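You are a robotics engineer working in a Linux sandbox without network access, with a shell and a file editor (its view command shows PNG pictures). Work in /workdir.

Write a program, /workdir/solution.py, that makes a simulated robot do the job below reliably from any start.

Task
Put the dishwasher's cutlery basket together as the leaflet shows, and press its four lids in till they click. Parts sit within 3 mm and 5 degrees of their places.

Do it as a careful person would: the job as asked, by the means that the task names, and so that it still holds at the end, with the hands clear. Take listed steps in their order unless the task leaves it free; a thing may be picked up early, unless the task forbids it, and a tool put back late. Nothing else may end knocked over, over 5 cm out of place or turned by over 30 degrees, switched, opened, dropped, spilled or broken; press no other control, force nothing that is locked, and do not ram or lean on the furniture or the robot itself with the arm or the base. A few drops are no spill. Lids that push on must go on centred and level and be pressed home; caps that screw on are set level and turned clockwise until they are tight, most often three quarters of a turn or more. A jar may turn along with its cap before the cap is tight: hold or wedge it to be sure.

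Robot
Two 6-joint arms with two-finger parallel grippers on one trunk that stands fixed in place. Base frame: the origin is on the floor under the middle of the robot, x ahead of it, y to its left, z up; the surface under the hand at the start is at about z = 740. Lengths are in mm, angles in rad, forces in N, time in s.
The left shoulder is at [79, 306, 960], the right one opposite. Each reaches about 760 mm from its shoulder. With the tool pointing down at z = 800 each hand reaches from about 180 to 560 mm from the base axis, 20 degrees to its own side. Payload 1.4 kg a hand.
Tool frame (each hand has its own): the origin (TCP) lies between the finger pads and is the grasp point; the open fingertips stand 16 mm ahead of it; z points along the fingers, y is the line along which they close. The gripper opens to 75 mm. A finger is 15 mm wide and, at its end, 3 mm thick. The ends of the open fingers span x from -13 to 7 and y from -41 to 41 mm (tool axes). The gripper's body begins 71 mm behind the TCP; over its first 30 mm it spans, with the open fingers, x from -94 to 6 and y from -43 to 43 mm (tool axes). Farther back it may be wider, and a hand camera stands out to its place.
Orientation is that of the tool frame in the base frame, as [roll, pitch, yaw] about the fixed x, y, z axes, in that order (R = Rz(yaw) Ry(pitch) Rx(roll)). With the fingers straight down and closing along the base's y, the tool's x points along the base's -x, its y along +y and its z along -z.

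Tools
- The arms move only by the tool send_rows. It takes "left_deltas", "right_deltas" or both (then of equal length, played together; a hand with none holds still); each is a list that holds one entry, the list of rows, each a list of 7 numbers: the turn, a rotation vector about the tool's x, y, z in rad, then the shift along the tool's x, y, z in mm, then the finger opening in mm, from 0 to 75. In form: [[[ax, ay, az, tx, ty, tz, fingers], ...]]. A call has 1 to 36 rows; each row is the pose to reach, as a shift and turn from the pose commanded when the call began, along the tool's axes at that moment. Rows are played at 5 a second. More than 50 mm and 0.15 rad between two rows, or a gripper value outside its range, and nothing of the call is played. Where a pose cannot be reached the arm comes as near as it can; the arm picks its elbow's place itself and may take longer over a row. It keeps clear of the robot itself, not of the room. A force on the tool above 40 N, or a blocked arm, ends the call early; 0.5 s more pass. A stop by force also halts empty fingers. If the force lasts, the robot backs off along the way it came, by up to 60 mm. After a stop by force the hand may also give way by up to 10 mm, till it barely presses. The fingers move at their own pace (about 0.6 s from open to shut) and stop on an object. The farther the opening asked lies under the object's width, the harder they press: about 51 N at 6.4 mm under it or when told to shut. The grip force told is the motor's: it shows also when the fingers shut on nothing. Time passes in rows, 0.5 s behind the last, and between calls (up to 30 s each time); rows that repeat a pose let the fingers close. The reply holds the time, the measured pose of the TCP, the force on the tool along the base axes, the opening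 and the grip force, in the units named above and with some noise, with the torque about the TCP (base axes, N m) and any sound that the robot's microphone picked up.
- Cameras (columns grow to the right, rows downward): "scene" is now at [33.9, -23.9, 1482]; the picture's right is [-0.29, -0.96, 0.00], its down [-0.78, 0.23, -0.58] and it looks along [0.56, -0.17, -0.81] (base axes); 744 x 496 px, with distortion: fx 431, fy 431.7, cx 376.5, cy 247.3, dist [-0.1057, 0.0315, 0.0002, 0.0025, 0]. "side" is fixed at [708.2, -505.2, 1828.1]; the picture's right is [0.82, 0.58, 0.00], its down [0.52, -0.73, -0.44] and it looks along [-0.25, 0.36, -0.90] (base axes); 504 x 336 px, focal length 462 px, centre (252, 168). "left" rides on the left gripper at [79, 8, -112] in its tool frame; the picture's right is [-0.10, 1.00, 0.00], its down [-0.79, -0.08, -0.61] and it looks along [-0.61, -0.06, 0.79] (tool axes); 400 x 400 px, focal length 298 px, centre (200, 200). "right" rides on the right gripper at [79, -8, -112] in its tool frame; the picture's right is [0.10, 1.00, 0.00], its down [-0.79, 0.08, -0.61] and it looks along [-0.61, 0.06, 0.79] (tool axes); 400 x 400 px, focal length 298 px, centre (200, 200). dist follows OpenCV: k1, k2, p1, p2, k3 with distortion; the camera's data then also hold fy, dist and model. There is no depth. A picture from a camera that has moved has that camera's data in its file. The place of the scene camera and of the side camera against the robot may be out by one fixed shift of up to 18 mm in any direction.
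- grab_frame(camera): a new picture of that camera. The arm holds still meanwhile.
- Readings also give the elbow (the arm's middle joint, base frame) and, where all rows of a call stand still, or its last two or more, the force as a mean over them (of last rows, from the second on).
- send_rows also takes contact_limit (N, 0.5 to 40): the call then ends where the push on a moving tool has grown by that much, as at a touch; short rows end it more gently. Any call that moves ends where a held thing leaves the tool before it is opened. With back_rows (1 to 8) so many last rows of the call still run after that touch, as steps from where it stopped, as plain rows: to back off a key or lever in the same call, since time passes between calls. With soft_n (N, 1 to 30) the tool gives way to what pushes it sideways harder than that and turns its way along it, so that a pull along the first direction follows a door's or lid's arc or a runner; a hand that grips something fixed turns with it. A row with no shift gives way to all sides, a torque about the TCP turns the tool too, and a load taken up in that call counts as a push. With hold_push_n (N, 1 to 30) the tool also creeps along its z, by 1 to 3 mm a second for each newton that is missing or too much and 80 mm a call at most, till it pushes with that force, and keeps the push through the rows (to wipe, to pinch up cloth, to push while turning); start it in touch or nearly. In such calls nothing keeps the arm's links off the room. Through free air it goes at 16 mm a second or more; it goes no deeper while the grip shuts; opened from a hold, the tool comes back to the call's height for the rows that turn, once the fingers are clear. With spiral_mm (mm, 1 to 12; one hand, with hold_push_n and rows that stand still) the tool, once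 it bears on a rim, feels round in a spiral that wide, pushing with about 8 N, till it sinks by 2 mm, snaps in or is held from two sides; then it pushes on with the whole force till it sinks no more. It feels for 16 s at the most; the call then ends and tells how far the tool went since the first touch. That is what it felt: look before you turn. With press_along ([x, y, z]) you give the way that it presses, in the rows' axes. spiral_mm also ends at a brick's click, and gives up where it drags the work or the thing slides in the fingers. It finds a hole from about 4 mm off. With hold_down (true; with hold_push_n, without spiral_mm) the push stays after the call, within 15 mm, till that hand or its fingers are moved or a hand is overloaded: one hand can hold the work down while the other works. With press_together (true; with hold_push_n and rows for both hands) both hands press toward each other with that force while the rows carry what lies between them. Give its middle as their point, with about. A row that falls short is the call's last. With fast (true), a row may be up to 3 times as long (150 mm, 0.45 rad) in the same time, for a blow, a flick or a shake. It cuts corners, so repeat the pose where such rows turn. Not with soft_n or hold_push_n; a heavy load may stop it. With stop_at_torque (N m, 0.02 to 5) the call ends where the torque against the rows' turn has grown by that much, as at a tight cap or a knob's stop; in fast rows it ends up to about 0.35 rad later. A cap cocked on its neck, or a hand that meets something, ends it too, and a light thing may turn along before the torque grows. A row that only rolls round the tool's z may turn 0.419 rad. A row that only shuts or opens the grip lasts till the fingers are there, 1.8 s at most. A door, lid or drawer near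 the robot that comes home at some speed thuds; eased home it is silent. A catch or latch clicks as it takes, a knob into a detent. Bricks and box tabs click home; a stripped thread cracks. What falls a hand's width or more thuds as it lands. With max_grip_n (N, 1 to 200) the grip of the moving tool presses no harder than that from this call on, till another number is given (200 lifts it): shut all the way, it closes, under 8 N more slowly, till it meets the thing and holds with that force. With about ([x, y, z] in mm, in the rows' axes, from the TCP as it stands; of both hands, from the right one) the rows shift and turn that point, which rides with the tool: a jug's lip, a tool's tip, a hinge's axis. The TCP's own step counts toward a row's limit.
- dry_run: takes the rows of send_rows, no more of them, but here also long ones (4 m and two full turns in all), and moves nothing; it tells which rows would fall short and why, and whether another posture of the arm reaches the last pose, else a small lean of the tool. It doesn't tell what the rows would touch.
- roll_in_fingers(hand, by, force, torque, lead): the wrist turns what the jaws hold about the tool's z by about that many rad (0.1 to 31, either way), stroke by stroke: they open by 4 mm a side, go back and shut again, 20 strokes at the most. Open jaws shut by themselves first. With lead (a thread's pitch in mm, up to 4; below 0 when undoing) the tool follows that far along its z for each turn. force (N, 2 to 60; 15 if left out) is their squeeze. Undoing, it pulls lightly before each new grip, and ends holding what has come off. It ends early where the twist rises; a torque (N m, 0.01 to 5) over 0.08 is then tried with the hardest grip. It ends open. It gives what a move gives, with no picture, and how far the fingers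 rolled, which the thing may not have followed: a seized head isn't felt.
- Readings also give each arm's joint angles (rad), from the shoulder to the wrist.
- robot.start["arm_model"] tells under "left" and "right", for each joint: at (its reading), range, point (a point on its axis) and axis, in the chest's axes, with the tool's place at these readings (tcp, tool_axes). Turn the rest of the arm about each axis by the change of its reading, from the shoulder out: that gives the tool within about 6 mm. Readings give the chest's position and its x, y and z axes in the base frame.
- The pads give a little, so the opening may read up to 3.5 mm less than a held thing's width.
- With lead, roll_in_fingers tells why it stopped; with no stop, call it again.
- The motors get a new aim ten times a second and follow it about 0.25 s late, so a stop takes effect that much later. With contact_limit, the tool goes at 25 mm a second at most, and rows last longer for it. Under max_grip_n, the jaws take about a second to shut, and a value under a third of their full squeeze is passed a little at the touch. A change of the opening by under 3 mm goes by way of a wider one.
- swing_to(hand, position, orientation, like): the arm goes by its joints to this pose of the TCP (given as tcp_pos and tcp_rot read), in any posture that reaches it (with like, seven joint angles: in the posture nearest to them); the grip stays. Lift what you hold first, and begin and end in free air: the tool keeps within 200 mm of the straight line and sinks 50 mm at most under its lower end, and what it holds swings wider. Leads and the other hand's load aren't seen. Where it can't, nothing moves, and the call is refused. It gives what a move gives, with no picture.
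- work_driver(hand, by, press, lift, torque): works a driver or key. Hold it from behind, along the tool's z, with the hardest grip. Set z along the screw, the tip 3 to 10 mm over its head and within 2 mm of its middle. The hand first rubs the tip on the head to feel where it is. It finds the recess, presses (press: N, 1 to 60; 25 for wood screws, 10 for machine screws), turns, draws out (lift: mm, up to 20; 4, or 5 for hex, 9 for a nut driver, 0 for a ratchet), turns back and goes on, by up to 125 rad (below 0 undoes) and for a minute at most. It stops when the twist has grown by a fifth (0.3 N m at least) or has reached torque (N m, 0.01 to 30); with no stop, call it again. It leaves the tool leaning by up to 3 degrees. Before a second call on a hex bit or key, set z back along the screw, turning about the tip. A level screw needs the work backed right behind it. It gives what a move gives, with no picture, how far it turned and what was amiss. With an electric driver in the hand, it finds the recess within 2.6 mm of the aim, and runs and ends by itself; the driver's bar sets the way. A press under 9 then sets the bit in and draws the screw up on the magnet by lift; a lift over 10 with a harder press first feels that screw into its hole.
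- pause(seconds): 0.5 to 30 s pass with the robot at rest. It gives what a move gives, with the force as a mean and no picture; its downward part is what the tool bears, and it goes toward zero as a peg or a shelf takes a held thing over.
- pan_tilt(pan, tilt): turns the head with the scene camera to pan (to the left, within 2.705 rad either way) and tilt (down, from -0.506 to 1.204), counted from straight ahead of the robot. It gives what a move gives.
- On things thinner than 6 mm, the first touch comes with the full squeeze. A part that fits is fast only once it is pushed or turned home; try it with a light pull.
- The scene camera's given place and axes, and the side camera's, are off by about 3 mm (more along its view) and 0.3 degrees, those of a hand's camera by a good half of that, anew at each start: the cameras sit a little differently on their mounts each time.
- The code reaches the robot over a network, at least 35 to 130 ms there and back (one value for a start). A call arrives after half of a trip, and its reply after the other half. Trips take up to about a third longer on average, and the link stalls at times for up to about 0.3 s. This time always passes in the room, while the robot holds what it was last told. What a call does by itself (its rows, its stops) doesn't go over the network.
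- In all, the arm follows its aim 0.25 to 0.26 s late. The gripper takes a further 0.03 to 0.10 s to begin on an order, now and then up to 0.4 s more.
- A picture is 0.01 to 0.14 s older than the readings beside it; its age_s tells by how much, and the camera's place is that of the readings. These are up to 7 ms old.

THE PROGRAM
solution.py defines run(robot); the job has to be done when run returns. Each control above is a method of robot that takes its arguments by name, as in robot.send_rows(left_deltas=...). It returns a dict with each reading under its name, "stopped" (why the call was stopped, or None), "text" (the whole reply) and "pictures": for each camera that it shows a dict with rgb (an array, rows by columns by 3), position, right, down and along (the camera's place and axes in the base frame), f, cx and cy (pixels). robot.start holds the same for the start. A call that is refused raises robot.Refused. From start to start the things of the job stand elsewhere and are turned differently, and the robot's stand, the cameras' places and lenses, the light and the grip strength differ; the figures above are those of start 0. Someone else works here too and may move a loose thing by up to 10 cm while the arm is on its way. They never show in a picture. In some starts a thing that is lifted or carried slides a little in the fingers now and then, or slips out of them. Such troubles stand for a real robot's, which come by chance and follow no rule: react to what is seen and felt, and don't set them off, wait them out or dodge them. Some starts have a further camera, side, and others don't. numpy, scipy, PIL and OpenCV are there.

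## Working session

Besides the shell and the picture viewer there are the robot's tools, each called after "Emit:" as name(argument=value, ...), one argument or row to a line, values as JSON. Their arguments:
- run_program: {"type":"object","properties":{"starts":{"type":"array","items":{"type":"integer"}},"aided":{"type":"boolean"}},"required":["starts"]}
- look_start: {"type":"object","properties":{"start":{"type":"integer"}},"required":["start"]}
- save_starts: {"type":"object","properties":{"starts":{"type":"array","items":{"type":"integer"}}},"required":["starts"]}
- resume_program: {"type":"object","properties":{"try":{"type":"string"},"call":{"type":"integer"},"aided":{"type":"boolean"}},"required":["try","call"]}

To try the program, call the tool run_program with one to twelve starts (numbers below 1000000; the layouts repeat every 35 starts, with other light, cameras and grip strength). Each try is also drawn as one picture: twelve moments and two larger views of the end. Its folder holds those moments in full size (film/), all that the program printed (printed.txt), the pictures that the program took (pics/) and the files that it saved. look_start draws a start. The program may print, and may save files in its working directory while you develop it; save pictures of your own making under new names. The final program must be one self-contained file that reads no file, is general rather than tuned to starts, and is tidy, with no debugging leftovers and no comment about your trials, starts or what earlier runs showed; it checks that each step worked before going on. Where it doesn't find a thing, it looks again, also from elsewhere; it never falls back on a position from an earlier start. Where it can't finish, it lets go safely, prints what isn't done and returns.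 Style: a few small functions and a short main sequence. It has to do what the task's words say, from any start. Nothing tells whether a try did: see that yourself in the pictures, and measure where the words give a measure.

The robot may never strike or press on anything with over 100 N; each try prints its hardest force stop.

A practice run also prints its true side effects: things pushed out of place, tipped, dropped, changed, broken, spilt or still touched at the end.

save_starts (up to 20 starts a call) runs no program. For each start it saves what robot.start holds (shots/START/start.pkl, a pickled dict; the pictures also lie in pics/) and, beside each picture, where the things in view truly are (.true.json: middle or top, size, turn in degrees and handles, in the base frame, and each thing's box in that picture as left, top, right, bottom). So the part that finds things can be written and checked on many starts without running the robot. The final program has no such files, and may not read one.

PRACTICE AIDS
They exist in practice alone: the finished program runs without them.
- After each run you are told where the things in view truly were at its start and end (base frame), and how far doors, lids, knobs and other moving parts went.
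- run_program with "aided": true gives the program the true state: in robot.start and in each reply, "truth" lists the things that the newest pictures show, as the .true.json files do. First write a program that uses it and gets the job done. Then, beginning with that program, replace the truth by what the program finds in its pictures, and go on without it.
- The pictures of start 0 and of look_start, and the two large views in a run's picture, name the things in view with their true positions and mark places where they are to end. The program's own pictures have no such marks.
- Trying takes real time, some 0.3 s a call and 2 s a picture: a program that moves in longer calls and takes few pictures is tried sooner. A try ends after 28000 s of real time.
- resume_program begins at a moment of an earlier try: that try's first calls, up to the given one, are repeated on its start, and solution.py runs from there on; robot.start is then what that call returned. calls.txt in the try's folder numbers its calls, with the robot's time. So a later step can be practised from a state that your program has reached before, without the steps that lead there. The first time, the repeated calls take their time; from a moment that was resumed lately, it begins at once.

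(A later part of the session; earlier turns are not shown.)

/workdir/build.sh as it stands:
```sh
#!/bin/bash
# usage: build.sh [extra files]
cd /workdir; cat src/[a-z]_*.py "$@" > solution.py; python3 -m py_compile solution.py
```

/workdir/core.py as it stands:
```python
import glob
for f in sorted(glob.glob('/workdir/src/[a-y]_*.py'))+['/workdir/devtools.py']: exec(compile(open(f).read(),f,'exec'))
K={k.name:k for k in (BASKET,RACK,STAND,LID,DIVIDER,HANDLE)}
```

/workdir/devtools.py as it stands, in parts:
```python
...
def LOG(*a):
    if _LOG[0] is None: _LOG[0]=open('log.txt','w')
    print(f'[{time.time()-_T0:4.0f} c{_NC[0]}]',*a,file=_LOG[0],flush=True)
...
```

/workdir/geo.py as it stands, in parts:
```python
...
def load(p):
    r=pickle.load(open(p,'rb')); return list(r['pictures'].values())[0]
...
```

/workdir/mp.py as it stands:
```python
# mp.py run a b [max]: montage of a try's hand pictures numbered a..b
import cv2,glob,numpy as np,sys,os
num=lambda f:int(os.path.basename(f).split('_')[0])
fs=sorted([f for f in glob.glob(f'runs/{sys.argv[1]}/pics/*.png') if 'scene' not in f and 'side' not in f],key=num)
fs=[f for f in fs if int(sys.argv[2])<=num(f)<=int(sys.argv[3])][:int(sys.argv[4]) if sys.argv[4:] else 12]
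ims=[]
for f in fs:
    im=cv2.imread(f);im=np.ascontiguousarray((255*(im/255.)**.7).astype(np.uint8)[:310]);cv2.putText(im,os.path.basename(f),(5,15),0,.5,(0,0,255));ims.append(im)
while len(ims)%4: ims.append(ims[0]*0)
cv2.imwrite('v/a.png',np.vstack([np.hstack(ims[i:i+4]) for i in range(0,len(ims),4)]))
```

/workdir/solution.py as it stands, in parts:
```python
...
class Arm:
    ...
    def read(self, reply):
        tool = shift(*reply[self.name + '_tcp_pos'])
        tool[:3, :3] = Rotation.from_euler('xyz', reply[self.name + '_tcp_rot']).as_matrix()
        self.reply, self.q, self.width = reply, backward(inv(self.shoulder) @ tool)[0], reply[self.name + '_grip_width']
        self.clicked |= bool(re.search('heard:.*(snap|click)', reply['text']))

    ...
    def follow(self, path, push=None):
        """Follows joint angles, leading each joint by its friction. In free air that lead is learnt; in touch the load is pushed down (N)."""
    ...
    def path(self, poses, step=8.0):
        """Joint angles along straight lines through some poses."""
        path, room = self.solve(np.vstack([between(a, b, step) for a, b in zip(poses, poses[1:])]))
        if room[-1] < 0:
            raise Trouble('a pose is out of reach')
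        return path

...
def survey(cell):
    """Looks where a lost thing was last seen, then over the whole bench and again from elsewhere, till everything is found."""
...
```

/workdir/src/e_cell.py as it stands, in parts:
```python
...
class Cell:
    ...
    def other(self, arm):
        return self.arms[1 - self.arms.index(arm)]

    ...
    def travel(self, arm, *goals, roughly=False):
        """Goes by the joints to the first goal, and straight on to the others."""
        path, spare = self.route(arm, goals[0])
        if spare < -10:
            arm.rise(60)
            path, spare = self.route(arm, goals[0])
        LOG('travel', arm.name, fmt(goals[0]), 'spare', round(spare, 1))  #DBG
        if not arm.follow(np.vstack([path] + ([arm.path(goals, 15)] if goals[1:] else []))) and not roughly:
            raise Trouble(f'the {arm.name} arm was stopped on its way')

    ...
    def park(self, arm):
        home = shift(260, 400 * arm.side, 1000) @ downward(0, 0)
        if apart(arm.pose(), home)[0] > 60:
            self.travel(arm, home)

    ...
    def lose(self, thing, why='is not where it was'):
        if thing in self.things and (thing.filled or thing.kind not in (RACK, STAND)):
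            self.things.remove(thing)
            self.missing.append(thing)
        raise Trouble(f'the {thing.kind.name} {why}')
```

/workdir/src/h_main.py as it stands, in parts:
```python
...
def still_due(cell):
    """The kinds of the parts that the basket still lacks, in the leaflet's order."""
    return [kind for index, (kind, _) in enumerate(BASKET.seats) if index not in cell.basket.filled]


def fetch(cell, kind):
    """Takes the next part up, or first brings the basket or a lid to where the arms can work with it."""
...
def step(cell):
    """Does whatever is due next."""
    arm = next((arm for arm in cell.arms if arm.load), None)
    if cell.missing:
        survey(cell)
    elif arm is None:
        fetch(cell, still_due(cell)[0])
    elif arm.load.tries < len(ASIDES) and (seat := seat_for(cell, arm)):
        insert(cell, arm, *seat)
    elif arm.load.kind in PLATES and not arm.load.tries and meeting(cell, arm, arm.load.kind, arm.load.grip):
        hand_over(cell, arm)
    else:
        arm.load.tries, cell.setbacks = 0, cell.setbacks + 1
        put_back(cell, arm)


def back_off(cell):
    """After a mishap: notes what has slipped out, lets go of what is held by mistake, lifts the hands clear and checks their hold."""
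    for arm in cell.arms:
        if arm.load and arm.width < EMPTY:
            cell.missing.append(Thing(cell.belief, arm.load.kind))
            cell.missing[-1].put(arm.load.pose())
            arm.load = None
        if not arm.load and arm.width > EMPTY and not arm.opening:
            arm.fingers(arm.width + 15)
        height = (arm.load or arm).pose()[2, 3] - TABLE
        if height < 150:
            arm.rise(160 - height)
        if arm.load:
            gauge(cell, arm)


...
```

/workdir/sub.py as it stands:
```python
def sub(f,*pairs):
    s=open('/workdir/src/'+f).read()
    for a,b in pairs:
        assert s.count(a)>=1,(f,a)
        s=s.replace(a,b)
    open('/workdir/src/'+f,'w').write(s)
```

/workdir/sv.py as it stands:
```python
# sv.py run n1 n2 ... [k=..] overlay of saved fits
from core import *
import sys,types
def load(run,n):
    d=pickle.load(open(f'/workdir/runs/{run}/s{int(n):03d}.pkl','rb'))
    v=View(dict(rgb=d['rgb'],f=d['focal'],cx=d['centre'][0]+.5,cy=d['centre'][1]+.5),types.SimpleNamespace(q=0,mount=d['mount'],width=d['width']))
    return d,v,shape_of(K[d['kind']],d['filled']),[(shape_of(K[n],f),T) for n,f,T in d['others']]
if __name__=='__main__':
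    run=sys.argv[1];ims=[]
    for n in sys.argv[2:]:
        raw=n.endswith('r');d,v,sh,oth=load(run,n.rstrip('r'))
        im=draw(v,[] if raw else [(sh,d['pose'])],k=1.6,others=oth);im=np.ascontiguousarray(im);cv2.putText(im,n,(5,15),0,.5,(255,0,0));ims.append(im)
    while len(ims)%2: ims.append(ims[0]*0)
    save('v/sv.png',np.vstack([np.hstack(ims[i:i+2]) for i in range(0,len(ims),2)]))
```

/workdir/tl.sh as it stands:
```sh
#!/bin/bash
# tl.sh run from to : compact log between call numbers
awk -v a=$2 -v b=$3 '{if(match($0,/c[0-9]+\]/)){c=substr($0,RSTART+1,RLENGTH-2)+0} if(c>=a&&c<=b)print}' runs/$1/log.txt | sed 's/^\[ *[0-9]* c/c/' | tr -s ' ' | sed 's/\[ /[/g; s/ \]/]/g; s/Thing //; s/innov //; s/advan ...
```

View /workdir/runs/044_start1074/film.png

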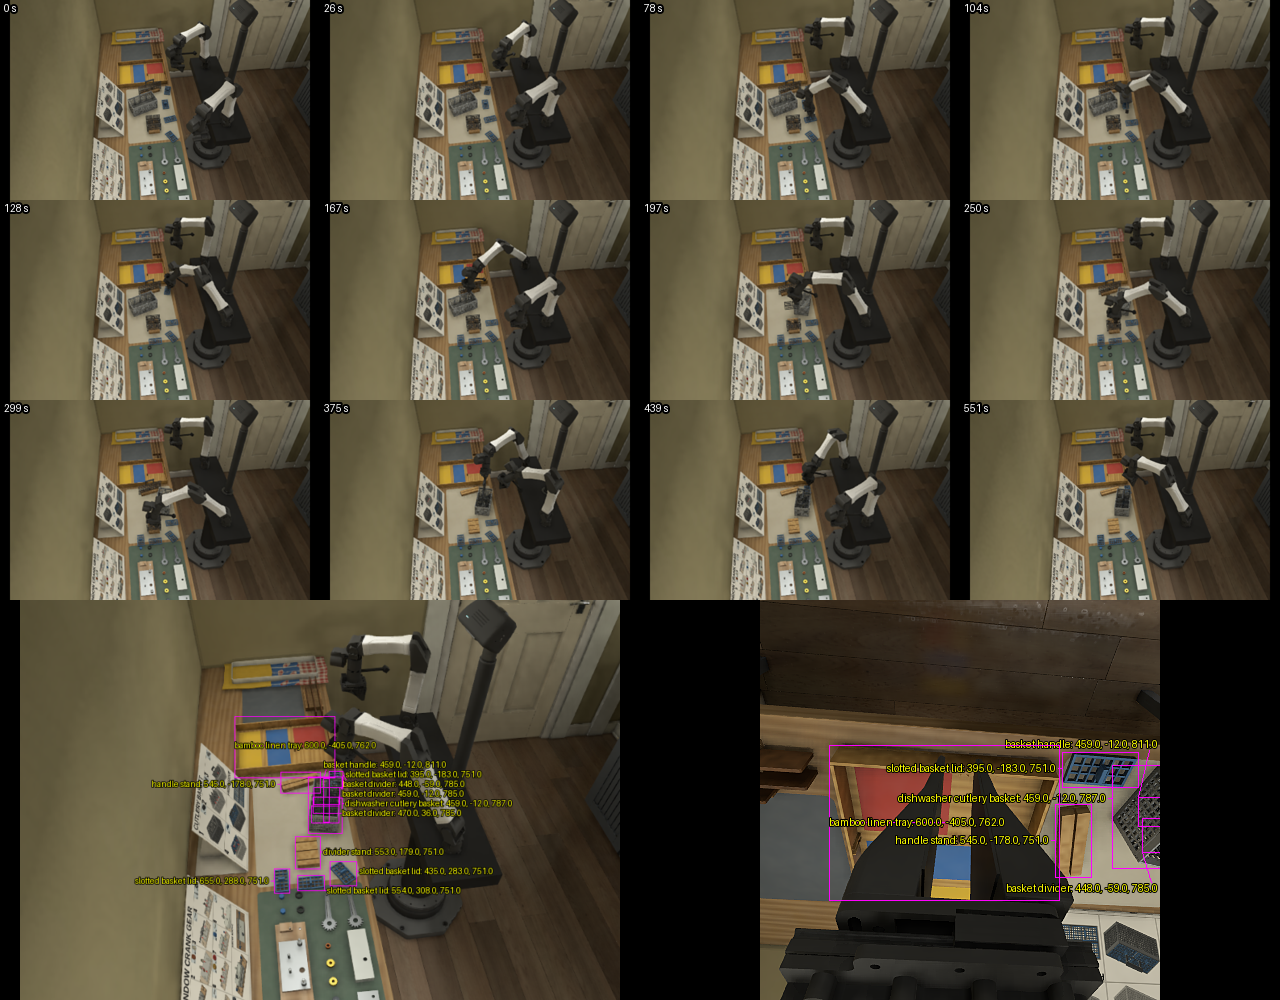

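```bash
cd /workdir && ./tl.sh 044_start1074 215 260 150 | grep -v "gauge\|travel" | tail -32; grep "c251\]" runs/044_start1074/log.txt | cut -c1-140
```

```text
c215] p 0.0 short 0.4 err [-0.16 -0.04 -0.11 -0.52 -0.67 0.27] z 62.8
c216] p 0.1 short -0.3 err [-0.06 0.07 -0.07 -0.55 0.18 -0.43] z 52.4
c217] p 0.0 short 0.1 err [0.05 0.07 -0.03 -0.02 0. -0.06] z 42.3
c218] p 0.0 short -1.1 err [0.05 0.07 -0.03 -0.5 0.16 -1.24] z 31.1
c219] p 0.0 short -0.9 err [0.05 0.07 -0.03 0.05 0.09 -1.02] z 20.0
c220] p 0.0 short -0.1 err [0.05 0.07 -0.09 -0.57 -0.4 -0.23] z 9.8
c221] p 0.0 short 2.1 err [0.05 0.07 -0.03 -0.18 -0.23 1.93] z 3.7
c221] ===== done handle 3
c224] see#159 right basket s 72.6 q 0.36 [0.14 -0.11 -0.03 -0.45 -0.46 1.03]
c224] plan right lid None [410.3 153.7 766.] [180. 25. -120.1] room 0.15
c226] see#160 right lid s 61.0 q 0.92 [-0.35 0.09 -0.12 0.05 2.9 4.01]
c228] see#161 right lid s 57.8 q 0.92 [-0.3 0.04 -0.32 -1.97 1.43 0.91]
c232] grasp lid miss [0.01 -0.08 -0.09 -0.84 0.78 -0.19] after [-0.03 -0.02 -0.04 -0.76 0.87 -0.11] width 6.1
c235] see#162 right Load lid s 34.1 q 0.65 [1.25 3.37 0.37 -1.43 1.15 0.76]
c238] p 0 short -0.4 err [-0.21 -0.02 0.02 -0.04 -0.33 -0.46] z -2.5
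c238] aside [395.6 -184. 740.] [0. 0. -90.] [395.3 -184. 737.5] [-0.2 -0. -90.]
c241] see#163 right lid s 54.0 q 0.86 [-0.37 -0.22 1.28 1.24 -0. -2.31]
c241] plan right lid None [397.7 -184.3 766.4] [-180. 21. -178.8] room 0.91
c243] see#164 right lid s 62.0 q 0.89 [-0.05 -0.03 -0.09 1.39 0.61 -0.15]
c245] see#165 right lid s 68.0 q 0.93 [-0. -0.08 -0.06 0.04 0.39 -0.16]
c248] grasp lid miss [0.19 0.06 0. -0.02 0.29 0.82] after [0.02 0.18 0. -0.11 -0.03 0.89] width 6.6
c251] see#166 right basket s 16.3 q 0.12 [0.53 0.87 2.19 3.22 -3.63 -0.97]
c251] TROUBLE the basket is not where it was
c253] see#168 right Load lid s 55.4 q 0.82 [0.46 -0.04 0.14 0.17 0.29 0.19]
c260] see#169 left stand s 10.2 q 0.91 [-0.16 -0.07 0.14 1.57 -0.56 1.28]
c260] see#170 left basket s 40.2 q 0.3 [0.42 0.02 -1.11 3.25 -9.62 0.93]
c260] found basket [461.2 -12.2 740.] [0. -0. 76.9] 56 0.29
c260] see#184 left basket s 40.6 q 0.3 [0.36 0.08 -0.06 0.25 0.19 0.]
[ 654 c251]   see#166 right Thing basket s 16.3 q 0.12 innov [ 0.53  0.87  2.19  3.22 -3.63 -0.97]
[ 655 c251]   see#167 right Thing basket s 19.9 q 0.14 innov [ 0.72  1.09  2.23 -6.95 -3.45 -0.59]
[ 655 c251] TROUBLE the basket is not where it was
```

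```bash
cd /workdir && python3 sv.py 044_start1074 166r 166 167 159
```

```text
(no output)
```

View /workdir/v/sv.png

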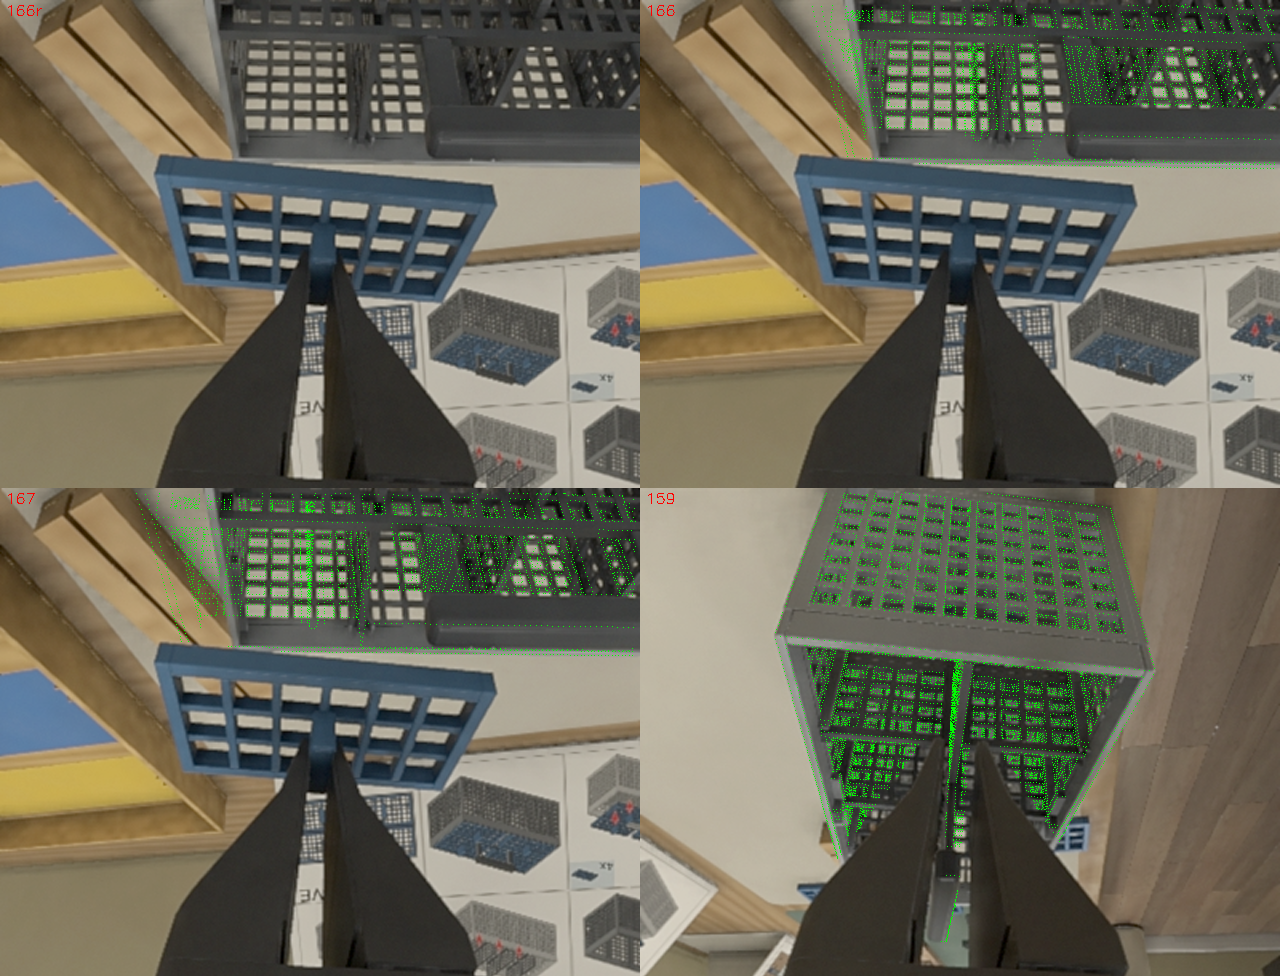

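```bash
cd /workdir && python3 - <<'E'
from sub import sub
sub('e_cell.py',("""        if not arm.follow(np.vstack([path] + ([arm.path(goals, 15)] if goals[1:] else []))) and not roughly:
            raise Trouble""","""        path = np.vstack([path] + ([arm.path(goals, 15)] if goals[1:] else []))
        if not arm.follow(path) and not roughly:
            arm.follow(path[np.abs(path - arm.q).max(1).argmin()::-1][:6])
            raise Trouble"""),
('''"""Goes by the joints to the first goal, and straight on to the others."""''','''"""Goes by the joints to the first goal, and straight on to the others. Where it is stopped, it goes some way back."""'''))
sub('h_main.py',("""    if cell.missing:
        survey(cell)
    elif arm is None:
        fetch(cell, still_due(cell)[0])
    elif arm.load.tries""","""    if cell.missing:
        return survey(cell)
    if arm is None:
        return fetch(cell, still_due(cell)[0])
    cell.park(cell.other(arm))
    if arm.load.tries"""),
("""    for arm in cell.arms:
        with contextlib.suppress(Trouble):
            if arm.load:
                put_back""","""    for arm in sorted(cell.arms, key=lambda arm: arm.load is not None):
        with contextlib.suppress(Trouble):
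            if arm.load:
                put_back"""))
E
cat > exp10.py <<'E'


_rng=[None];_confirm=Cell.confirm;_run10=run
def confirm10(self,arm,thing):
    view=_confirm(self,arm,thing)
    if _rng[0].random()<.06:
        LOG('INJECT',thing.kind.name,arm.name,arm.load and arm.load.kind.name,traceback.extract_stack()[-2].name,traceback.extract_stack()[-3].name)
        self.lose(thing,'inj')
    return view
Cell.confirm=confirm10
def run(robot):
    _rng[0]=np.random.default_rng(int(abs(robot.start['left_tcp_pos'][0]*1000+robot.start['right_tcp_pos'][1]*77)))
    _run10(robot)
E
./build.sh devtools.py exp4.py exp10.py; cat exp4.py | head -30; python3 -c "import re;s=open('solution.py').read();print(s.count('def run'))"
```

```text
_run=run
def run(robot):
    try: _run(Spy(robot))
    except Exception as e:
        LOG(traceback.format_exc());print('CRASH',repr(e))
    print(round(time.time()-_T0),'s')
3
```

Emit:
run_program(
  starts=[1074,1,4,8,11,13,16,19,22,26],
)

```text
start 1074: the program ran to its end; ended at 878 s after 438 calls; force stops 0; side effects: none; picture: runs/045_start1074/film.png
truly, at the start (base frame, mm): dishwasher cutlery basket middle [615.0, -19.0, 787.0], turned 20.0 degrees; basket divider middle [553.0, 218.0, 787.0], turned 0.0 degrees; basket divider middle [553.0, 178.0, 787.0], turned 0.0 degrees; basket divider middle [553.0, 138.0, 787.0], turned 0.0 degrees; basket handle middle [545.0, -178.0, 813.0], turned 14.0 degrees; slotted basket lid middle [435.0, 283.0, 751.0], turned -60.0 degrees; slotted basket lid middle [421.0, 127.0, 751.0], turned -171.0 degrees; slotted basket lid middle [437.0, -26.0, 751.0], turned -90.0 degrees; slotted basket lid middle [399.0, -173.0, 751.0], turned -105.0 degrees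; toothed window arm middle [424.0, 430.0, 746.0], turned -88.0 degrees; gear cover middle [428.0, 601.0, 752.0], turned -90.0 degrees; toothed window arm middle [508.0, 430.0, 746.0], turned -93.0 degrees; handle stand middle [545.0, -178.0, 751.0], turned 14.0 degrees; bronze foot bearing middle [525.0, 556.0, 746.0], turned -90.0 degrees; thumb nut middle [525.0, 616.0, 747.0], turned -90.0 degrees; spacer ring middle [600.0, 411.0, 744.0], turned -90.0 degrees
truly, at the end (base frame, mm): dishwasher cutlery basket middle [460.0, -13.0, 787.0], turned 76.0 degrees; basket divider middle [472.0, 35.0, 785.0], turned -14.0 degrees; basket divider middle [460.0, -13.0, 785.0], turned -15.0 degrees; basket divider middle [448.0, -60.0, 785.0], turned -14.0 degrees; basket handle middle [460.0, -13.0, 811.0], turned 76.0 degrees; slotted basket lid middle [498.0, 30.0, 838.0], turned -105.0 degrees; slotted basket lid middle [473.0, -69.0, 838.0], turned -104.0 degrees; slotted basket lid middle [421.0, -56.0, 838.0], turned -105.0 degrees; slotted basket lid middle [447.0, 44.0, 838.0], turned -104.0 degrees; toothed window arm middle [424.0, 430.0, 746.0], turned -88.0 degrees; gear cover middle [428.0, 601.0, 752.0], turned -90.0 degrees; toothed window arm middle [508.0, 430.0, 746.0], turned -93.0 degrees; bronze foot bearing middle [525.0, 556.0, 746.0], turned -90.0 degrees; thumb nut middle [525.0, 616.0, 747.0], turned -90.0 degrees; bamboo linen tray middle [600.0, -405.0, 762.0], turned -90.0 degrees; spacer ring middle [600.0, 411.0, 744.0], turned -90.0 degrees
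trouble: the basket inj
trouble: the basket inj
trouble: the rack inj
trouble: the lid inj
trouble: the basket inj
trouble: the basket inj
the basket is put together
1221 s

start 1: the program ran to its end; ended at 1121 s after 522 calls; force stops 0; side effects: none; picture: runs/045_start1/film.png
truly, at the start (base frame, mm): dishwasher cutlery basket middle [430.0, -94.0, 787.0], turned 34.0 degrees; basket divider middle [415.0, 136.0, 787.0], turned 4.0 degrees; basket divider middle [418.0, 96.0, 787.0], turned 4.0 degrees; basket divider middle [421.0, 56.0, 787.0], turned 4.0 degrees; basket handle middle [438.0, -308.0, 813.0], turned 0.0 degrees; slotted basket lid middle [209.0, -135.0, 751.0], turned -16.0 degrees; slotted basket lid middle [231.0, 149.0, 751.0], turned -131.0 degrees; slotted basket lid middle [223.0, 34.0, 751.0], turned 98.0 degrees; slotted basket lid middle [274.0, -276.0, 751.0], turned -119.0 degrees; handle stand middle [438.0, -308.0, 751.0], turned 0.0 degrees; divider stand middle [418.0, 96.0, 751.0], turned 4.0 degrees; spacer ring middle [400.0, 253.0, 744.0], turned -90.0 degrees; bamboo linen tray middle [400.0, -505.0, 762.0], turned -90.0 degrees; track shoe middle [460.0, 253.0, 746.0], turned -90.0 degrees; spacer ring middle [400.0, 311.0, 744.0], turned -90.0 degrees; toothed window arm middle [308.0, 330.0, 746.0], turned -93.0 degrees
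truly, at the end (base frame, mm): dishwasher cutlery basket middle [431.0, -102.0, 787.0], turned -2.0 degrees; basket divider middle [383.0, -100.0, 785.0], turned -92.0 degrees; basket divider middle [431.0, -101.0, 785.0], turned 88.0 degrees; basket divider middle [481.0, -104.0, 785.0], turned 88.0 degrees; basket handle middle [431.0, -101.0, 811.0], turned -2.0 degrees; slotted basket lid middle [379.0, -127.0, 838.0], turned -2.0 degrees; slotted basket lid middle [482.0, -130.0, 838.0], turned 178.0 degrees; slotted basket lid middle [484.0, -77.0, 838.0], turned -2.0 degrees; slotted basket lid middle [381.0, -73.0, 838.0], turned 177.0 degrees; gear cover middle [228.0, 501.0, 752.0], turned -90.0 degrees; toothed window arm middle [224.0, 330.0, 746.0], turned -88.0 degrees; toothed window arm middle [308.0, 330.0, 746.0], turned -93.0 degrees; bronze foot bearing middle [325.0, 456.0, 746.0], turned -90.0 degrees; thumb nut middle [325.0, 516.0, 747.0], turned -90.0 degrees; spacer ring middle [400.0, 311.0, 744.0], turned -90.0 degrees; bamboo linen tray middle [400.0, -505.0, 762.0], turned -90.0 degrees
trouble: the basket inj
trouble: the rack inj
trouble: the basket inj
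trouble: the basket inj
trouble: the rack inj
trouble: the lid inj
trouble: the basket inj
trouble: the lid inj
trouble: the lid inj
the basket is put together
1302 s

start 4: the program ran to its end; ended at 815 s after 417 calls; force stops 0; side effects: none; picture: runs/045_start4/film.png
truly, at the start (base frame, mm): dishwasher cutlery basket middle [530.0, -61.0, 787.0], turned -89.0 degrees; basket divider middle [512.0, 177.0, 787.0], turned 17.0 degrees; basket divider middle [523.0, 139.0, 787.0], turned 17.0 degrees; basket divider middle [535.0, 101.0, 787.0], turned 17.0 degrees; basket handle middle [561.0, -246.0, 813.0], turned -4.0 degrees; slotted basket lid middle [339.0, 183.0, 751.0], turned 123.0 degrees; slotted basket lid middle [379.0, 33.0, 751.0], turned -54.0 degrees; slotted basket lid middle [345.0, -148.0, 751.0], turned 136.0 degrees; slotted basket lid middle [353.0, -267.0, 751.0], turned 38.0 degrees; gear cover middle [328.0, 501.0, 752.0], turned -90.0 degrees; toothed window arm middle [324.0, 330.0, 746.0], turned -88.0 degrees; bronze foot bearing middle [425.0, 456.0, 746.0], turned -90.0 degrees; toothed window arm middle [408.0, 330.0, 746.0], turned -93.0 degrees; thumb nut middle [425.0, 516.0, 747.0], turned -90.0 degrees; spacer ring middle [500.0, 311.0, 744.0], turned -90.0 degrees; handle stand middle [561.0, -246.0, 751.0], turned -4.0 degrees
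truly, at the end (base frame, mm): dishwasher cutlery basket middle [442.0, -57.0, 787.0], turned -105.0 degrees; basket divider middle [429.0, -105.0, 785.0], turned -15.0 degrees; basket divider middle [455.0, -9.0, 785.0], turned -15.0 degrees; basket divider middle [442.0, -56.0, 785.0], turned -15.0 degrees; basket handle middle [442.0, -57.0, 811.0], turned 75.0 degrees; slotted basket lid middle [481.0, -14.0, 838.0], turned 75.0 degrees; slotted basket lid middle [430.0, 0.0, 838.0], turned -105.0 degrees; slotted basket lid middle [403.0, -100.0, 838.0], turned -106.0 degrees; slotted basket lid middle [455.0, -114.0, 838.0], turned 75.0 degrees; toothed window arm middle [324.0, 330.0, 746.0], turned -88.0 degrees; gear cover middle [328.0, 501.0, 752.0], turned -90.0 degrees; toothed window arm middle [408.0, 330.0, 746.0], turned -93.0 degrees; bronze foot bearing middle [425.0, 456.0, 746.0], turned -90.0 degrees; thumb nut middle [425.0, 516.0, 747.0], turned -90.0 degrees; spacer ring middle [500.0, 311.0, 744.0], turned -90.0 degrees; bamboo linen tray middle [500.0, -505.0, 762.0], turned -90.0 degrees
trouble: the lid inj
trouble: the basket inj
trouble: the basket inj
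the basket is put together
1148 s

start 8: the program ran to its end; ended at 644 s after 338 calls; force stops 0; side effects: none; picture: runs/045_start8/film.png
truly, at the start (base frame, mm): dishwasher cutlery basket middle [489.0, -47.0, 787.0], turned -94.0 degrees; basket divider middle [459.0, 221.0, 787.0], turned 36.0 degrees; basket divider middle [482.0, 188.0, 787.0], turned 36.0 degrees; basket divider middle [506.0, 156.0, 787.0], turned 36.0 degrees; basket handle middle [560.0, -221.0, 813.0], turned -7.0 degrees; slotted basket lid middle [341.0, 229.0, 751.0], turned -157.0 degrees; slotted basket lid middle [355.0, 105.0, 751.0], turned 77.0 degrees; slotted basket lid middle [292.0, -46.0, 751.0], turned 156.0 degrees; slotted basket lid middle [303.0, -221.0, 751.0], turned -61.0 degrees; toothed window arm middle [274.0, 380.0, 746.0], turned -88.0 degrees; gear cover middle [278.0, 551.0, 752.0], turned -90.0 degrees; toothed window arm middle [358.0, 380.0, 746.0], turned -93.0 degrees; bronze foot bearing middle [375.0, 506.0, 746.0], turned -90.0 degrees; thumb nut middle [375.0, 566.0, 747.0], turned -90.0 degrees; spacer ring middle [450.0, 361.0, 744.0], turned -90.0 degrees; handle stand middle [560.0, -221.0, 751.0], turned -7.0 degrees
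truly, at the end (base frame, mm): dishwasher cutlery basket middle [459.0, -21.0, 787.0], turned -87.0 degrees; basket divider middle [459.0, -21.0, 785.0], turned 2.0 degrees; basket divider middle [457.0, 28.0, 785.0], turned 2.0 degrees; basket divider middle [461.0, -70.0, 785.0], turned 3.0 degrees; basket handle middle [460.0, -21.0, 811.0], turned 93.0 degrees; slotted basket lid middle [435.0, -73.0, 838.0], turned -88.0 degrees; slotted basket lid middle [430.0, 30.0, 838.0], turned 92.0 degrees; slotted basket lid middle [484.0, 32.0, 838.0], turned -88.0 degrees; slotted basket lid middle [488.0, -71.0, 838.0], turned -87.0 degrees; toothed window arm middle [274.0, 380.0, 746.0], turned -88.0 degrees; toothed window arm middle [358.0, 380.0, 746.0], turned -93.0 degrees; gear cover middle [278.0, 551.0, 752.0], turned -90.0 degrees; bronze foot bearing middle [375.0, 506.0, 746.0], turned -90.0 degrees; bamboo linen tray middle [450.0, -455.0, 762.0], turned -90.0 degrees; spacer ring middle [450.0, 361.0, 744.0], turned -90.0 degrees; thumb nut middle [375.0, 566.0, 747.0], turned -90.0 degrees
trouble: the rack inj
trouble: the rack inj
trouble: the basket inj
the basket is put together
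928 s

start 11: the program ran to its end; ended at 957 s after 484 calls; force stops 0; side effects: none; picture: runs/045_start11/film.png
truly, at the start (base frame, mm): dishwasher cutlery basket middle [401.0, -50.0, 787.0], turned -91.0 degrees; basket divider middle [375.0, 184.0, 787.0], turned 13.0 degrees; basket divider middle [384.0, 145.0, 787.0], turned 13.0 degrees; basket divider middle [393.0, 106.0, 787.0], turned 13.0 degrees; basket handle middle [458.0, -286.0, 813.0], turned -1.0 degrees; slotted basket lid middle [237.0, 199.0, 751.0], turned -175.0 degrees; slotted basket lid middle [248.0, 34.0, 751.0], turned 4.0 degrees; slotted basket lid middle [259.0, -69.0, 751.0], turned -5.0 degrees; slotted basket lid middle [221.0, -239.0, 751.0], turned 66.0 degrees; handle stand middle [458.0, -286.0, 751.0], turned -1.0 degrees; divider stand middle [384.0, 145.0, 751.0], turned 13.0 degrees; spacer ring middle [400.0, 253.0, 744.0], turned -90.0 degrees; track shoe middle [460.0, 253.0, 746.0], turned -90.0 degrees; bamboo linen tray middle [400.0, -505.0, 762.0], turned -90.0 degrees; leaflet middle [649.0, -30.0, 873.0], turned -88.0 degrees; spacer ring middle [400.0, 311.0, 744.0], turned -90.0 degrees
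truly, at the end (base frame, mm): dishwasher cutlery basket middle [395.0, -48.0, 787.0], turned -91.0 degrees; basket divider middle [394.0, -98.0, 785.0], turned -1.0 degrees; basket divider middle [396.0, 0.0, 785.0], turned -1.0 degrees; basket divider middle [395.0, -48.0, 785.0], turned -1.0 degrees; basket handle middle [395.0, -49.0, 811.0], turned 89.0 degrees; slotted basket lid middle [369.0, 4.0, 838.0], turned -91.0 degrees; slotted basket lid middle [421.0, -100.0, 838.0], turned -90.0 degrees; slotted basket lid middle [423.0, 3.0, 838.0], turned 89.0 degrees; slotted basket lid middle [367.0, -99.0, 838.0], turned -91.0 degrees; toothed window arm middle [224.0, 330.0, 746.0], turned -88.0 degrees; gear cover middle [228.0, 501.0, 752.0], turned -90.0 degrees; toothed window arm middle [308.0, 330.0, 746.0], turned -93.0 degrees; thumb nut middle [325.0, 516.0, 747.0], turned -90.0 degrees; spacer ring middle [400.0, 311.0, 744.0], turned -90.0 degrees; bamboo linen tray middle [400.0, -505.0, 762.0], turned -90.0 degrees; handle stand middle [458.0, -287.0, 751.0], turned 0.0 degrees
trouble: the lid was not found
trouble: the lid was not found
trouble: the lid was not found
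trouble: the rack inj
the basket is put together
1134 s

start 13: the program ran to its end; ended at 1052 s after 485 calls; force stops 0; side effects: none; picture: runs/045_start13/film.png
truly, at the start (base frame, mm): dishwasher cutlery basket middle [469.0, 32.0, 787.0], turned 179.0 degrees; basket divider middle [449.0, 292.0, 787.0], turned 5.0 degrees; basket divider middle [453.0, 252.0, 787.0], turned 5.0 degrees; basket divider middle [456.0, 212.0, 787.0], turned 5.0 degrees; basket handle middle [478.0, -86.0, 813.0], turned -8.0 degrees; slotted basket lid middle [318.0, 280.0, 751.0], turned -74.0 degrees; slotted basket lid middle [286.0, 120.0, 751.0], turned 75.0 degrees; slotted basket lid middle [275.0, -42.0, 751.0], turned -81.0 degrees; slotted basket lid middle [341.0, -198.0, 751.0], turned 168.0 degrees; toothed window arm middle [274.0, 430.0, 746.0], turned -88.0 degrees; gear cover middle [278.0, 601.0, 752.0], turned -90.0 degrees; toothed window arm middle [358.0, 430.0, 746.0], turned -93.0 degrees; handle stand middle [478.0, -86.0, 751.0], turned -8.0 degrees; bronze foot bearing middle [375.0, 556.0, 746.0], turned -90.0 degrees; thumb nut middle [375.0, 616.0, 747.0], turned -90.0 degrees; spacer ring middle [450.0, 411.0, 744.0], turned -90.0 degrees
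truly, at the end (base frame, mm): dishwasher cutlery basket middle [436.0, 63.0, 787.0], turned 179.0 degrees; basket divider middle [386.0, 64.0, 785.0], turned -91.0 degrees; basket divider middle [435.0, 63.0, 785.0], turned -91.0 degrees; basket divider middle [485.0, 62.0, 785.0], turned -91.0 degrees; basket handle middle [436.0, 63.0, 811.0], turned -1.0 degrees; slotted basket lid middle [384.0, 37.0, 838.0], turned -1.0 degrees; slotted basket lid middle [385.0, 91.0, 838.0], turned -1.0 degrees; slotted basket lid middle [487.0, 35.0, 838.0], turned -2.0 degrees; slotted basket lid middle [488.0, 89.0, 838.0], turned 179.0 degrees; toothed window arm middle [274.0, 430.0, 746.0], turned -88.0 degrees; toothed window arm middle [358.0, 430.0, 746.0], turned -93.0 degrees; spacer ring middle [450.0, 411.0, 744.0], turned -90.0 degrees; gear cover middle [278.0, 601.0, 752.0], turned -90.0 degrees; bamboo linen tray middle [450.0, -405.0, 762.0], turned -90.0 degrees; bronze foot bearing middle [375.0, 556.0, 746.0], turned -90.0 degrees; spacer ring middle [450.0, 353.0, 744.0], turned -90.0 degrees
trouble: the basket inj
trouble: the basket inj
trouble: the rack inj
trouble: the lid is not where it was
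trouble: the lid inj
trouble: the lid inj
trouble: the lid inj
trouble: the lid is not where it was
trouble: the basket inj
trouble: the lid inj
the basket is put together
1321 s

start 16: the program ran to its end; ended at 772 s after 390 calls; force stops 0; side effects: none; picture: runs/045_start16/film.png
truly, at the start (base frame, mm): dishwasher cutlery basket middle [481.0, 3.0, 787.0], turned -104.0 degrees; basket divider middle [470.0, 283.0, 787.0], turned 1.0 degrees; basket divider middle [470.0, 243.0, 787.0], turned 1.0 degrees; basket divider middle [471.0, 203.0, 787.0], turned 1.0 degrees; basket handle middle [469.0, -194.0, 813.0], turned 12.0 degrees; slotted basket lid middle [265.0, 289.0, 751.0], turned 127.0 degrees; slotted basket lid middle [324.0, 160.0, 751.0], turned -75.0 degrees; slotted basket lid middle [272.0, 12.0, 751.0], turned 133.0 degrees; slotted basket lid middle [310.0, -100.0, 751.0], turned 155.0 degrees; handle stand middle [469.0, -194.0, 751.0], turned 12.0 degrees; divider stand middle [470.0, 243.0, 751.0], turned 1.0 degrees; spacer ring middle [450.0, 353.0, 744.0], turned -90.0 degrees; toothed window arm middle [274.0, 430.0, 746.0], turned -88.0 degrees; bamboo linen tray middle [450.0, -405.0, 762.0], turned -90.0 degrees; track shoe middle [510.0, 353.0, 746.0], turned -90.0 degrees; toothed window arm middle [358.0, 430.0, 746.0], turned -93.0 degrees
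truly, at the end (base frame, mm): dishwasher cutlery basket middle [470.0, 5.0, 787.0], turned -104.0 degrees; basket divider middle [458.0, -42.0, 785.0], turned -14.0 degrees; basket divider middle [483.0, 53.0, 785.0], turned -14.0 degrees; basket divider middle [470.0, 6.0, 785.0], turned -14.0 degrees; basket handle middle [471.0, 5.0, 811.0], turned 76.0 degrees; slotted basket lid middle [484.0, -51.0, 838.0], turned -105.0 degrees; slotted basket lid middle [509.0, 49.0, 838.0], turned -104.0 degrees; slotted basket lid middle [457.0, 62.0, 838.0], turned -104.0 degrees; slotted basket lid middle [432.0, -38.0, 838.0], turned -105.0 degrees; toothed window arm middle [274.0, 430.0, 746.0], turned -88.0 degrees; toothed window arm middle [358.0, 430.0, 746.0], turned -93.0 degrees; bamboo linen tray middle [450.0, -405.0, 762.0], turned -90.0 degrees; gear cover middle [278.0, 601.0, 752.0], turned -90.0 degrees; spacer ring middle [450.0, 411.0, 744.0], turned -90.0 degrees; spacer ring middle [450.0, 353.0, 744.0], turned -90.0 degrees; thumb nut middle [375.0, 616.0, 747.0], turned -90.0 degrees
trouble: the rack inj
trouble: the rack inj
trouble: the lid inj
trouble: the basket inj
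the basket is put together
1094 s

start 19: the program ran to its end; ended at 633 s after 351 calls; force stops 0; side effects: none; picture: runs/045_start19/film.png
truly, at the start (base frame, mm): dishwasher cutlery basket middle [417.0, -144.0, 787.0], turned -178.0 degrees; basket divider middle [461.0, 181.0, 787.0], turned 28.0 degrees; basket divider middle [480.0, 146.0, 787.0], turned 28.0 degrees; basket divider middle [499.0, 111.0, 787.0], turned 28.0 degrees; basket handle middle [405.0, -282.0, 813.0], turned -6.0 degrees; slotted basket lid middle [326.0, 154.0, 751.0], turned -4.0 degrees; slotted basket lid middle [277.0, -5.0, 751.0], turned -128.0 degrees; slotted basket lid middle [240.0, -160.0, 751.0], turned 59.0 degrees; slotted basket lid middle [228.0, -269.0, 751.0], turned 18.0 degrees; toothed window arm middle [308.0, 330.0, 746.0], turned -93.0 degrees; bronze foot bearing middle [325.0, 456.0, 746.0], turned -90.0 degrees; handle stand middle [405.0, -282.0, 751.0], turned -6.0 degrees; toothed window arm middle [224.0, 330.0, 746.0], turned -88.0 degrees; gear cover middle [228.0, 501.0, 752.0], turned -90.0 degrees; thumb nut middle [325.0, 516.0, 747.0], turned -90.0 degrees; spacer ring middle [400.0, 311.0, 744.0], turned -90.0 degrees
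truly, at the end (base frame, mm): dishwasher cutlery basket middle [398.0, -107.0, 787.0], turned -165.0 degrees; basket divider middle [350.0, -119.0, 785.0], turned -75.0 degrees; basket divider middle [398.0, -107.0, 785.0], turned -75.0 degrees; basket divider middle [445.0, -94.0, 785.0], turned -75.0 degrees; basket handle middle [398.0, -107.0, 811.0], turned 15.0 degrees; slotted basket lid middle [455.0, -119.0, 838.0], turned 15.0 degrees; slotted basket lid middle [441.0, -68.0, 838.0], turned -165.0 degrees; slotted basket lid middle [355.0, -146.0, 838.0], turned -164.0 degrees; slotted basket lid middle [341.0, -95.0, 838.0], turned 15.0 degrees; toothed window arm middle [224.0, 330.0, 746.0], turned -88.0 degrees; gear cover middle [228.0, 501.0, 752.0], turned -90.0 degrees; toothed window arm middle [308.0, 330.0, 746.0], turned -93.0 degrees; bronze foot bearing middle [325.0, 456.0, 746.0], turned -90.0 degrees; thumb nut middle [325.0, 516.0, 747.0], turned -90.0 degrees; bamboo linen tray middle [400.0, -505.0, 762.0], turned -90.0 degrees; handle stand middle [405.0, -282.0, 751.0], turned -6.0 degrees
trouble: the lid inj
the basket is put together
936 s

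start 22: the program ran to its end; ended at 858 s after 389 calls; force stops 0; side effects: none; picture: runs/045_start22/film.png
truly, at the start (base frame, mm): dishwasher cutlery basket middle [444.0, 65.0, 787.0], turned -88.0 degrees; basket divider middle [376.0, 337.0, 787.0], turned 13.0 degrees; basket divider middle [384.0, 298.0, 787.0], turned 13.0 degrees; basket divider middle [393.0, 259.0, 787.0], turned 13.0 degrees; basket handle middle [410.0, -97.0, 813.0], turned 15.0 degrees; slotted basket lid middle [213.0, 196.0, 751.0], turned 97.0 degrees; slotted basket lid middle [316.0, 138.0, 751.0], turned 55.0 degrees; slotted basket lid middle [270.0, 8.0, 751.0], turned 142.0 degrees; slotted basket lid middle [233.0, -134.0, 751.0], turned -104.0 degrees; divider stand middle [384.0, 298.0, 751.0], turned 13.0 degrees; handle stand middle [410.0, -97.0, 751.0], turned 15.0 degrees; spacer ring middle [400.0, 403.0, 744.0], turned -90.0 degrees; track shoe middle [460.0, 403.0, 746.0], turned -90.0 degrees; spacer ring middle [400.0, 461.0, 744.0], turned -90.0 degrees; toothed window arm middle [308.0, 480.0, 746.0], turned -93.0 degrees; track shoe middle [460.0, 461.0, 746.0], turned -90.0 degrees
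truly, at the end (base frame, mm): dishwasher cutlery basket middle [439.0, 63.0, 787.0], turned -89.0 degrees; basket divider middle [438.0, 113.0, 785.0], turned 1.0 degrees; basket divider middle [439.0, 64.0, 785.0], turned 1.0 degrees; basket divider middle [441.0, 14.0, 785.0], turned 1.0 degrees; basket handle middle [440.0, 63.0, 811.0], turned 91.0 degrees; slotted basket lid middle [465.0, 115.0, 838.0], turned 91.0 degrees; slotted basket lid middle [414.0, 11.0, 838.0], turned 91.0 degrees; slotted basket lid middle [467.0, 12.0, 838.0], turned -89.0 degrees; slotted basket lid middle [411.0, 114.0, 838.0], turned 91.0 degrees; toothed window arm middle [308.0, 480.0, 746.0], turned -93.0 degrees; toothed window arm middle [224.0, 480.0, 746.0], turned -88.0 degrees; spacer ring middle [400.0, 403.0, 744.0], turned -90.0 degrees; divider stand middle [384.0, 298.0, 751.0], turned 12.0 degrees; bamboo linen tray middle [400.0, -355.0, 762.0], turned -90.0 degrees; spacer ring middle [400.0, 461.0, 744.0], turned -90.0 degrees; track shoe middle [460.0, 403.0, 746.0], turned -90.0 degrees
trouble: the basket inj
trouble: the basket inj
trouble: the basket inj
trouble: the basket inj
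trouble: the basket inj
the basket is put together
1225 s

start 26: the program ran to its end; ended at 623 s after 339 calls; force stops 0; side effects: none; picture: runs/045_start26/film.png
truly, at the start (base frame, mm): dishwasher cutlery basket middle [485.0, -10.0, 787.0], turned -90.0 degrees; basket divider middle [488.0, 259.0, 787.0], turned 3.0 degrees; basket divider middle [490.0, 219.0, 787.0], turned 3.0 degrees; basket divider middle [493.0, 179.0, 787.0], turned 3.0 degrees; basket handle middle [464.0, -181.0, 813.0], turned 2.0 degrees; slotted basket lid middle [299.0, 267.0, 751.0], turned 141.0 degrees; slotted basket lid middle [343.0, 94.0, 751.0], turned -147.0 degrees; slotted basket lid middle [310.0, -20.0, 751.0], turned 16.0 degrees; slotted basket lid middle [286.0, -177.0, 751.0], turned 34.0 degrees; handle stand middle [464.0, -181.0, 751.0], turned 2.0 degrees; divider stand middle [490.0, 219.0, 751.0], turned 3.0 degrees; spacer ring middle [450.0, 353.0, 744.0], turned -90.0 degrees; bamboo linen tray middle [450.0, -405.0, 762.0], turned -90.0 degrees; track shoe middle [510.0, 353.0, 746.0], turned -90.0 degrees; toothed window arm middle [273.0, 430.0, 746.0], turned -88.0 degrees; toothed window arm middle [357.0, 430.0, 746.0], turned -93.0 degrees
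truly, at the end (base frame, mm): dishwasher cutlery basket middle [479.0, -11.0, 787.0], turned -89.0 degrees; basket divider middle [478.0, 38.0, 785.0], turned 1.0 degrees; basket divider middle [479.0, -11.0, 785.0], turned 1.0 degrees; basket divider middle [480.0, -61.0, 785.0], turned 1.0 degrees; basket handle middle [479.0, -11.0, 811.0], turned 91.0 degrees; slotted basket lid middle [453.0, -63.0, 838.0], turned 91.0 degrees; slotted basket lid middle [451.0, 40.0, 838.0], turned -89.0 degrees; slotted basket lid middle [507.0, -62.0, 838.0], turned -89.0 degrees; slotted basket lid middle [505.0, 41.0, 838.0], turned 90.0 degrees; toothed window arm middle [273.0, 430.0, 746.0], turned -88.0 degrees; toothed window arm middle [357.0, 430.0, 746.0], turned -93.0 degrees; gear cover middle [278.0, 601.0, 752.0], turned -90.0 degrees; spacer ring middle [450.0, 411.0, 744.0], turned -90.0 degrees; bronze foot bearing middle [375.0, 556.0, 746.0], turned -90.0 degrees; spacer ring middle [450.0, 353.0, 744.0], turned -90.0 degrees; bamboo linen tray middle [450.0, -405.0, 762.0], turned -90.0 degrees
trouble: the rack inj
trouble: the lid is not where it was
trouble: the lid inj
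the basket is put together
860 s
```

```bash
cd /workdir; grep -h '!!' runs/04[2-5]_*/log.txt | grep -v "heard" | sed 's/^\[[^]]*\] *//; s/[0-9.]\+/N/g' | sort | uniq -c | sort -rn | cut -c1-170 | head; grep -h '!!' runs/04[2-5]_*/log.txt | grep "heard" | sed 's/^\[[^]]*\] *//; s/[0-9.]\+/N/g' | sort | uniq -c | sort -rn | cut -c1-170 | head -5; grep "leant\|thud" runs/04[2-5]_*/log.txt | cut -c1-60 ; grep travel runs/04[2-5]_*/log.txt | awk '$NF<-12{print $1,$2,$3,$5,$6,$7,$8,$NF}' | cut -c6-100; grep "lid" runs/045_start11/log.txt | awk '{c=$0; sub(/.* c/,"",c); if (c+0<165) print}' | grep -v "q 0.[012]" | sed 's/^\[ *[0-9]* //; s/innov.*//; s/Thing lid//' | tr -s ' ' | tr '\n' '|' | cut -c1-2500
```

```text
      8 !! None ['right hand out of reach, approached as far as the arm can: row N (row N: the arm would meet the other arm; short by N mm and N rad)']
      3 !! None ['left hand out of reach, approached as far as the arm can: row N (row N: the arm would meet the other arm; short by N mm and N rad)']
      2 !! None ['right hand out of reach, approached as far as the arm can: row N (row N: the arm would meet the other arm; short by N mm and N rad)', 'the left forearm 
      1 !! None ['right hand out of reach, approached as far as the arm can: row N (row N: the arm would meet the other arm; short by N mm and N rad)', 'the right forearm
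      1 !! None ["left hand out of reach, approached as far as the arm can: row N (row N: the arm can't take that pose from this posture; short by N mm and N rad)"]
    140 !! None ['heard: snap']
runs/042_start1063/log.txt:[ 317 c82]   !! None ['right hand
runs/044_start1074/log.txt:[ 721 c263]   !! None ['right han
runs/044_start1074/log.txt:[ 725 c265]   !! None ['right han
042_start1069/log.txt:[ 682 c288] right [ 223.1 -237.7 -15.2
044_start1074/log.txt:[ 625 c233] right [ 384.6 -184. -19.9
044_start1074/log.txt:[ 756 c278] right [ 396.2 -184. -29.7
045_start1074/log.txt:[ 916 c292] right [ 381.9 -184.2 -20.6
c9] see#1 left s 8.4 q 0.44 |c9] see#2 left s 8.5 q 0.45 |c9] see#3 left s 5.4 q 0.35 |c9] found lid [251.2 42.2 740. ] [-0. 0. 6.6] 9 0.45|c9] see#4 left s 7.4 q 0.48 |c9] found lid [266. -60.7 740. ] [ 0. 0. -2.] 7 0.48|c9] see#5 left s 19.5 q 0.65 |c9] see#6 left s 11.9 q 0.54 |c18] see#7 right s 11.7 q 0.67 |c18] see#8 right s 13.1 q 0.67 |c18] see#9 right s 17.4 q 0.67 |c18] found lid [ 225.2 -238.2 740. ] [-0. -0. 66.6] 17 0.67|c18] see#10 right s 18.1 q 0.71 |c18] see#11 right s 23.9 q 0.78 |c18] see#16 right s 3.3 q 0.34 |c31] see#78 left s 7.3 q 0.55 |c31] see#79 left s 5.1 q 0.49 |c31] see#80 left s 3.5 q 0.41 |c31] see#82 left s 10.4 q 0.52 |c44] see#86 right s 6.5 q 0.58 |c44] see#87 right s 12.2 q 0.65 |c44] see#89 right s 4.1 q 0.44 |c44] see#90 right s 11.5 q 0.65 |c44] see#91 right s 13.8 q 0.68 |c44] see#92 right s 18.2 q 0.66 |c44] see#94 right s 25.2 q 0.75 |c44] TROUBLE the lid was not found|c53] see#103 left s 10.2 q 0.54 |c53] see#104 left s 7.3 q 0.51 |c53] see#106 left s 18.2 q 0.65 |c53] see#107 left s 10.5 q 0.52 |c62] see#114 right s 11.2 q 0.65 |c62] see#115 right s 13.3 q 0.68 |c62] see#116 right s 17.3 q 0.64 |c62] see#119 right s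 17.1 q 0.69 |c62] see#120 right s 22.8 q 0.75 |c75] see#134 left s 7.0 q 0.54 |c75] see#135 left s 4.9 q 0.47 |c75] see#136 left s 3.4 q 0.4 |c75] see#138 left s 10.5 q 0.53 |c88] see#142 right s 6.7 q 0.58 |c88] see#143 right s 11.8 q 0.64 |c88] see#144 right s 4.5 q 0.47 |c88] see#149 right s 10.9 q 0.63 |c88] see#150 right s 13.0 q 0.65 |c88] see#151 right s 17.4 q 0.64 |c88] see#153 right s 25.5 q 0.76 |c88] TROUBLE the lid was not found|c97] see#163 left s 9.4 q 0.52 |c97] see#164 left s 7.4 q 0.5 |c97] see#166 left s 21.5 q 0.68 |c97] see#167 left s 12.0 q 0.56 |c106] see#173 right s 10.4 q 0.64 |c106] see#174 right s 12.4 q 0.66 |c106] see#175 right s 18.1 q 0.67 |c106] see#179 right s 18.4 q 0.7 |c106] see#180 right s 21.1 q 0.72 |c119] see#196 left s 7.1 q 0.55 |c119] see#197 left s 4.0 q 0.48 |c119] see#198 left s 3.6 q 0.43 |c119] see#200 left s 10.1 q 0.37 |c132] see#205 right s 5.8 q 0.59 |c132] see#206 right s 12.5 q 0.66 |c132] see#208 right s 4.2 q 0.45 |c132] see#209 right s 11.6 q 0.47 |c132] see#210 right s 6.4 q 0.4 |c132] see#212 right s 25.2 q 0.75 |c132] TROUBLE the lid was not found|c141] see#222 left s 8.9 q 0.52 |c141] see#223 left s 7.0 q 0.5 |c141] see#224 left s 20.7 q 0.66 |c141] see#225 left s 10.9 q 0.57 |c150] see#232 right s 9.7 q 0.63 |c150] see#233 right s 11.8 q 0
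```

```bash
cd /workdir && python3 mp.py 045_start11 3 60 20
```

```text
(no output)
```

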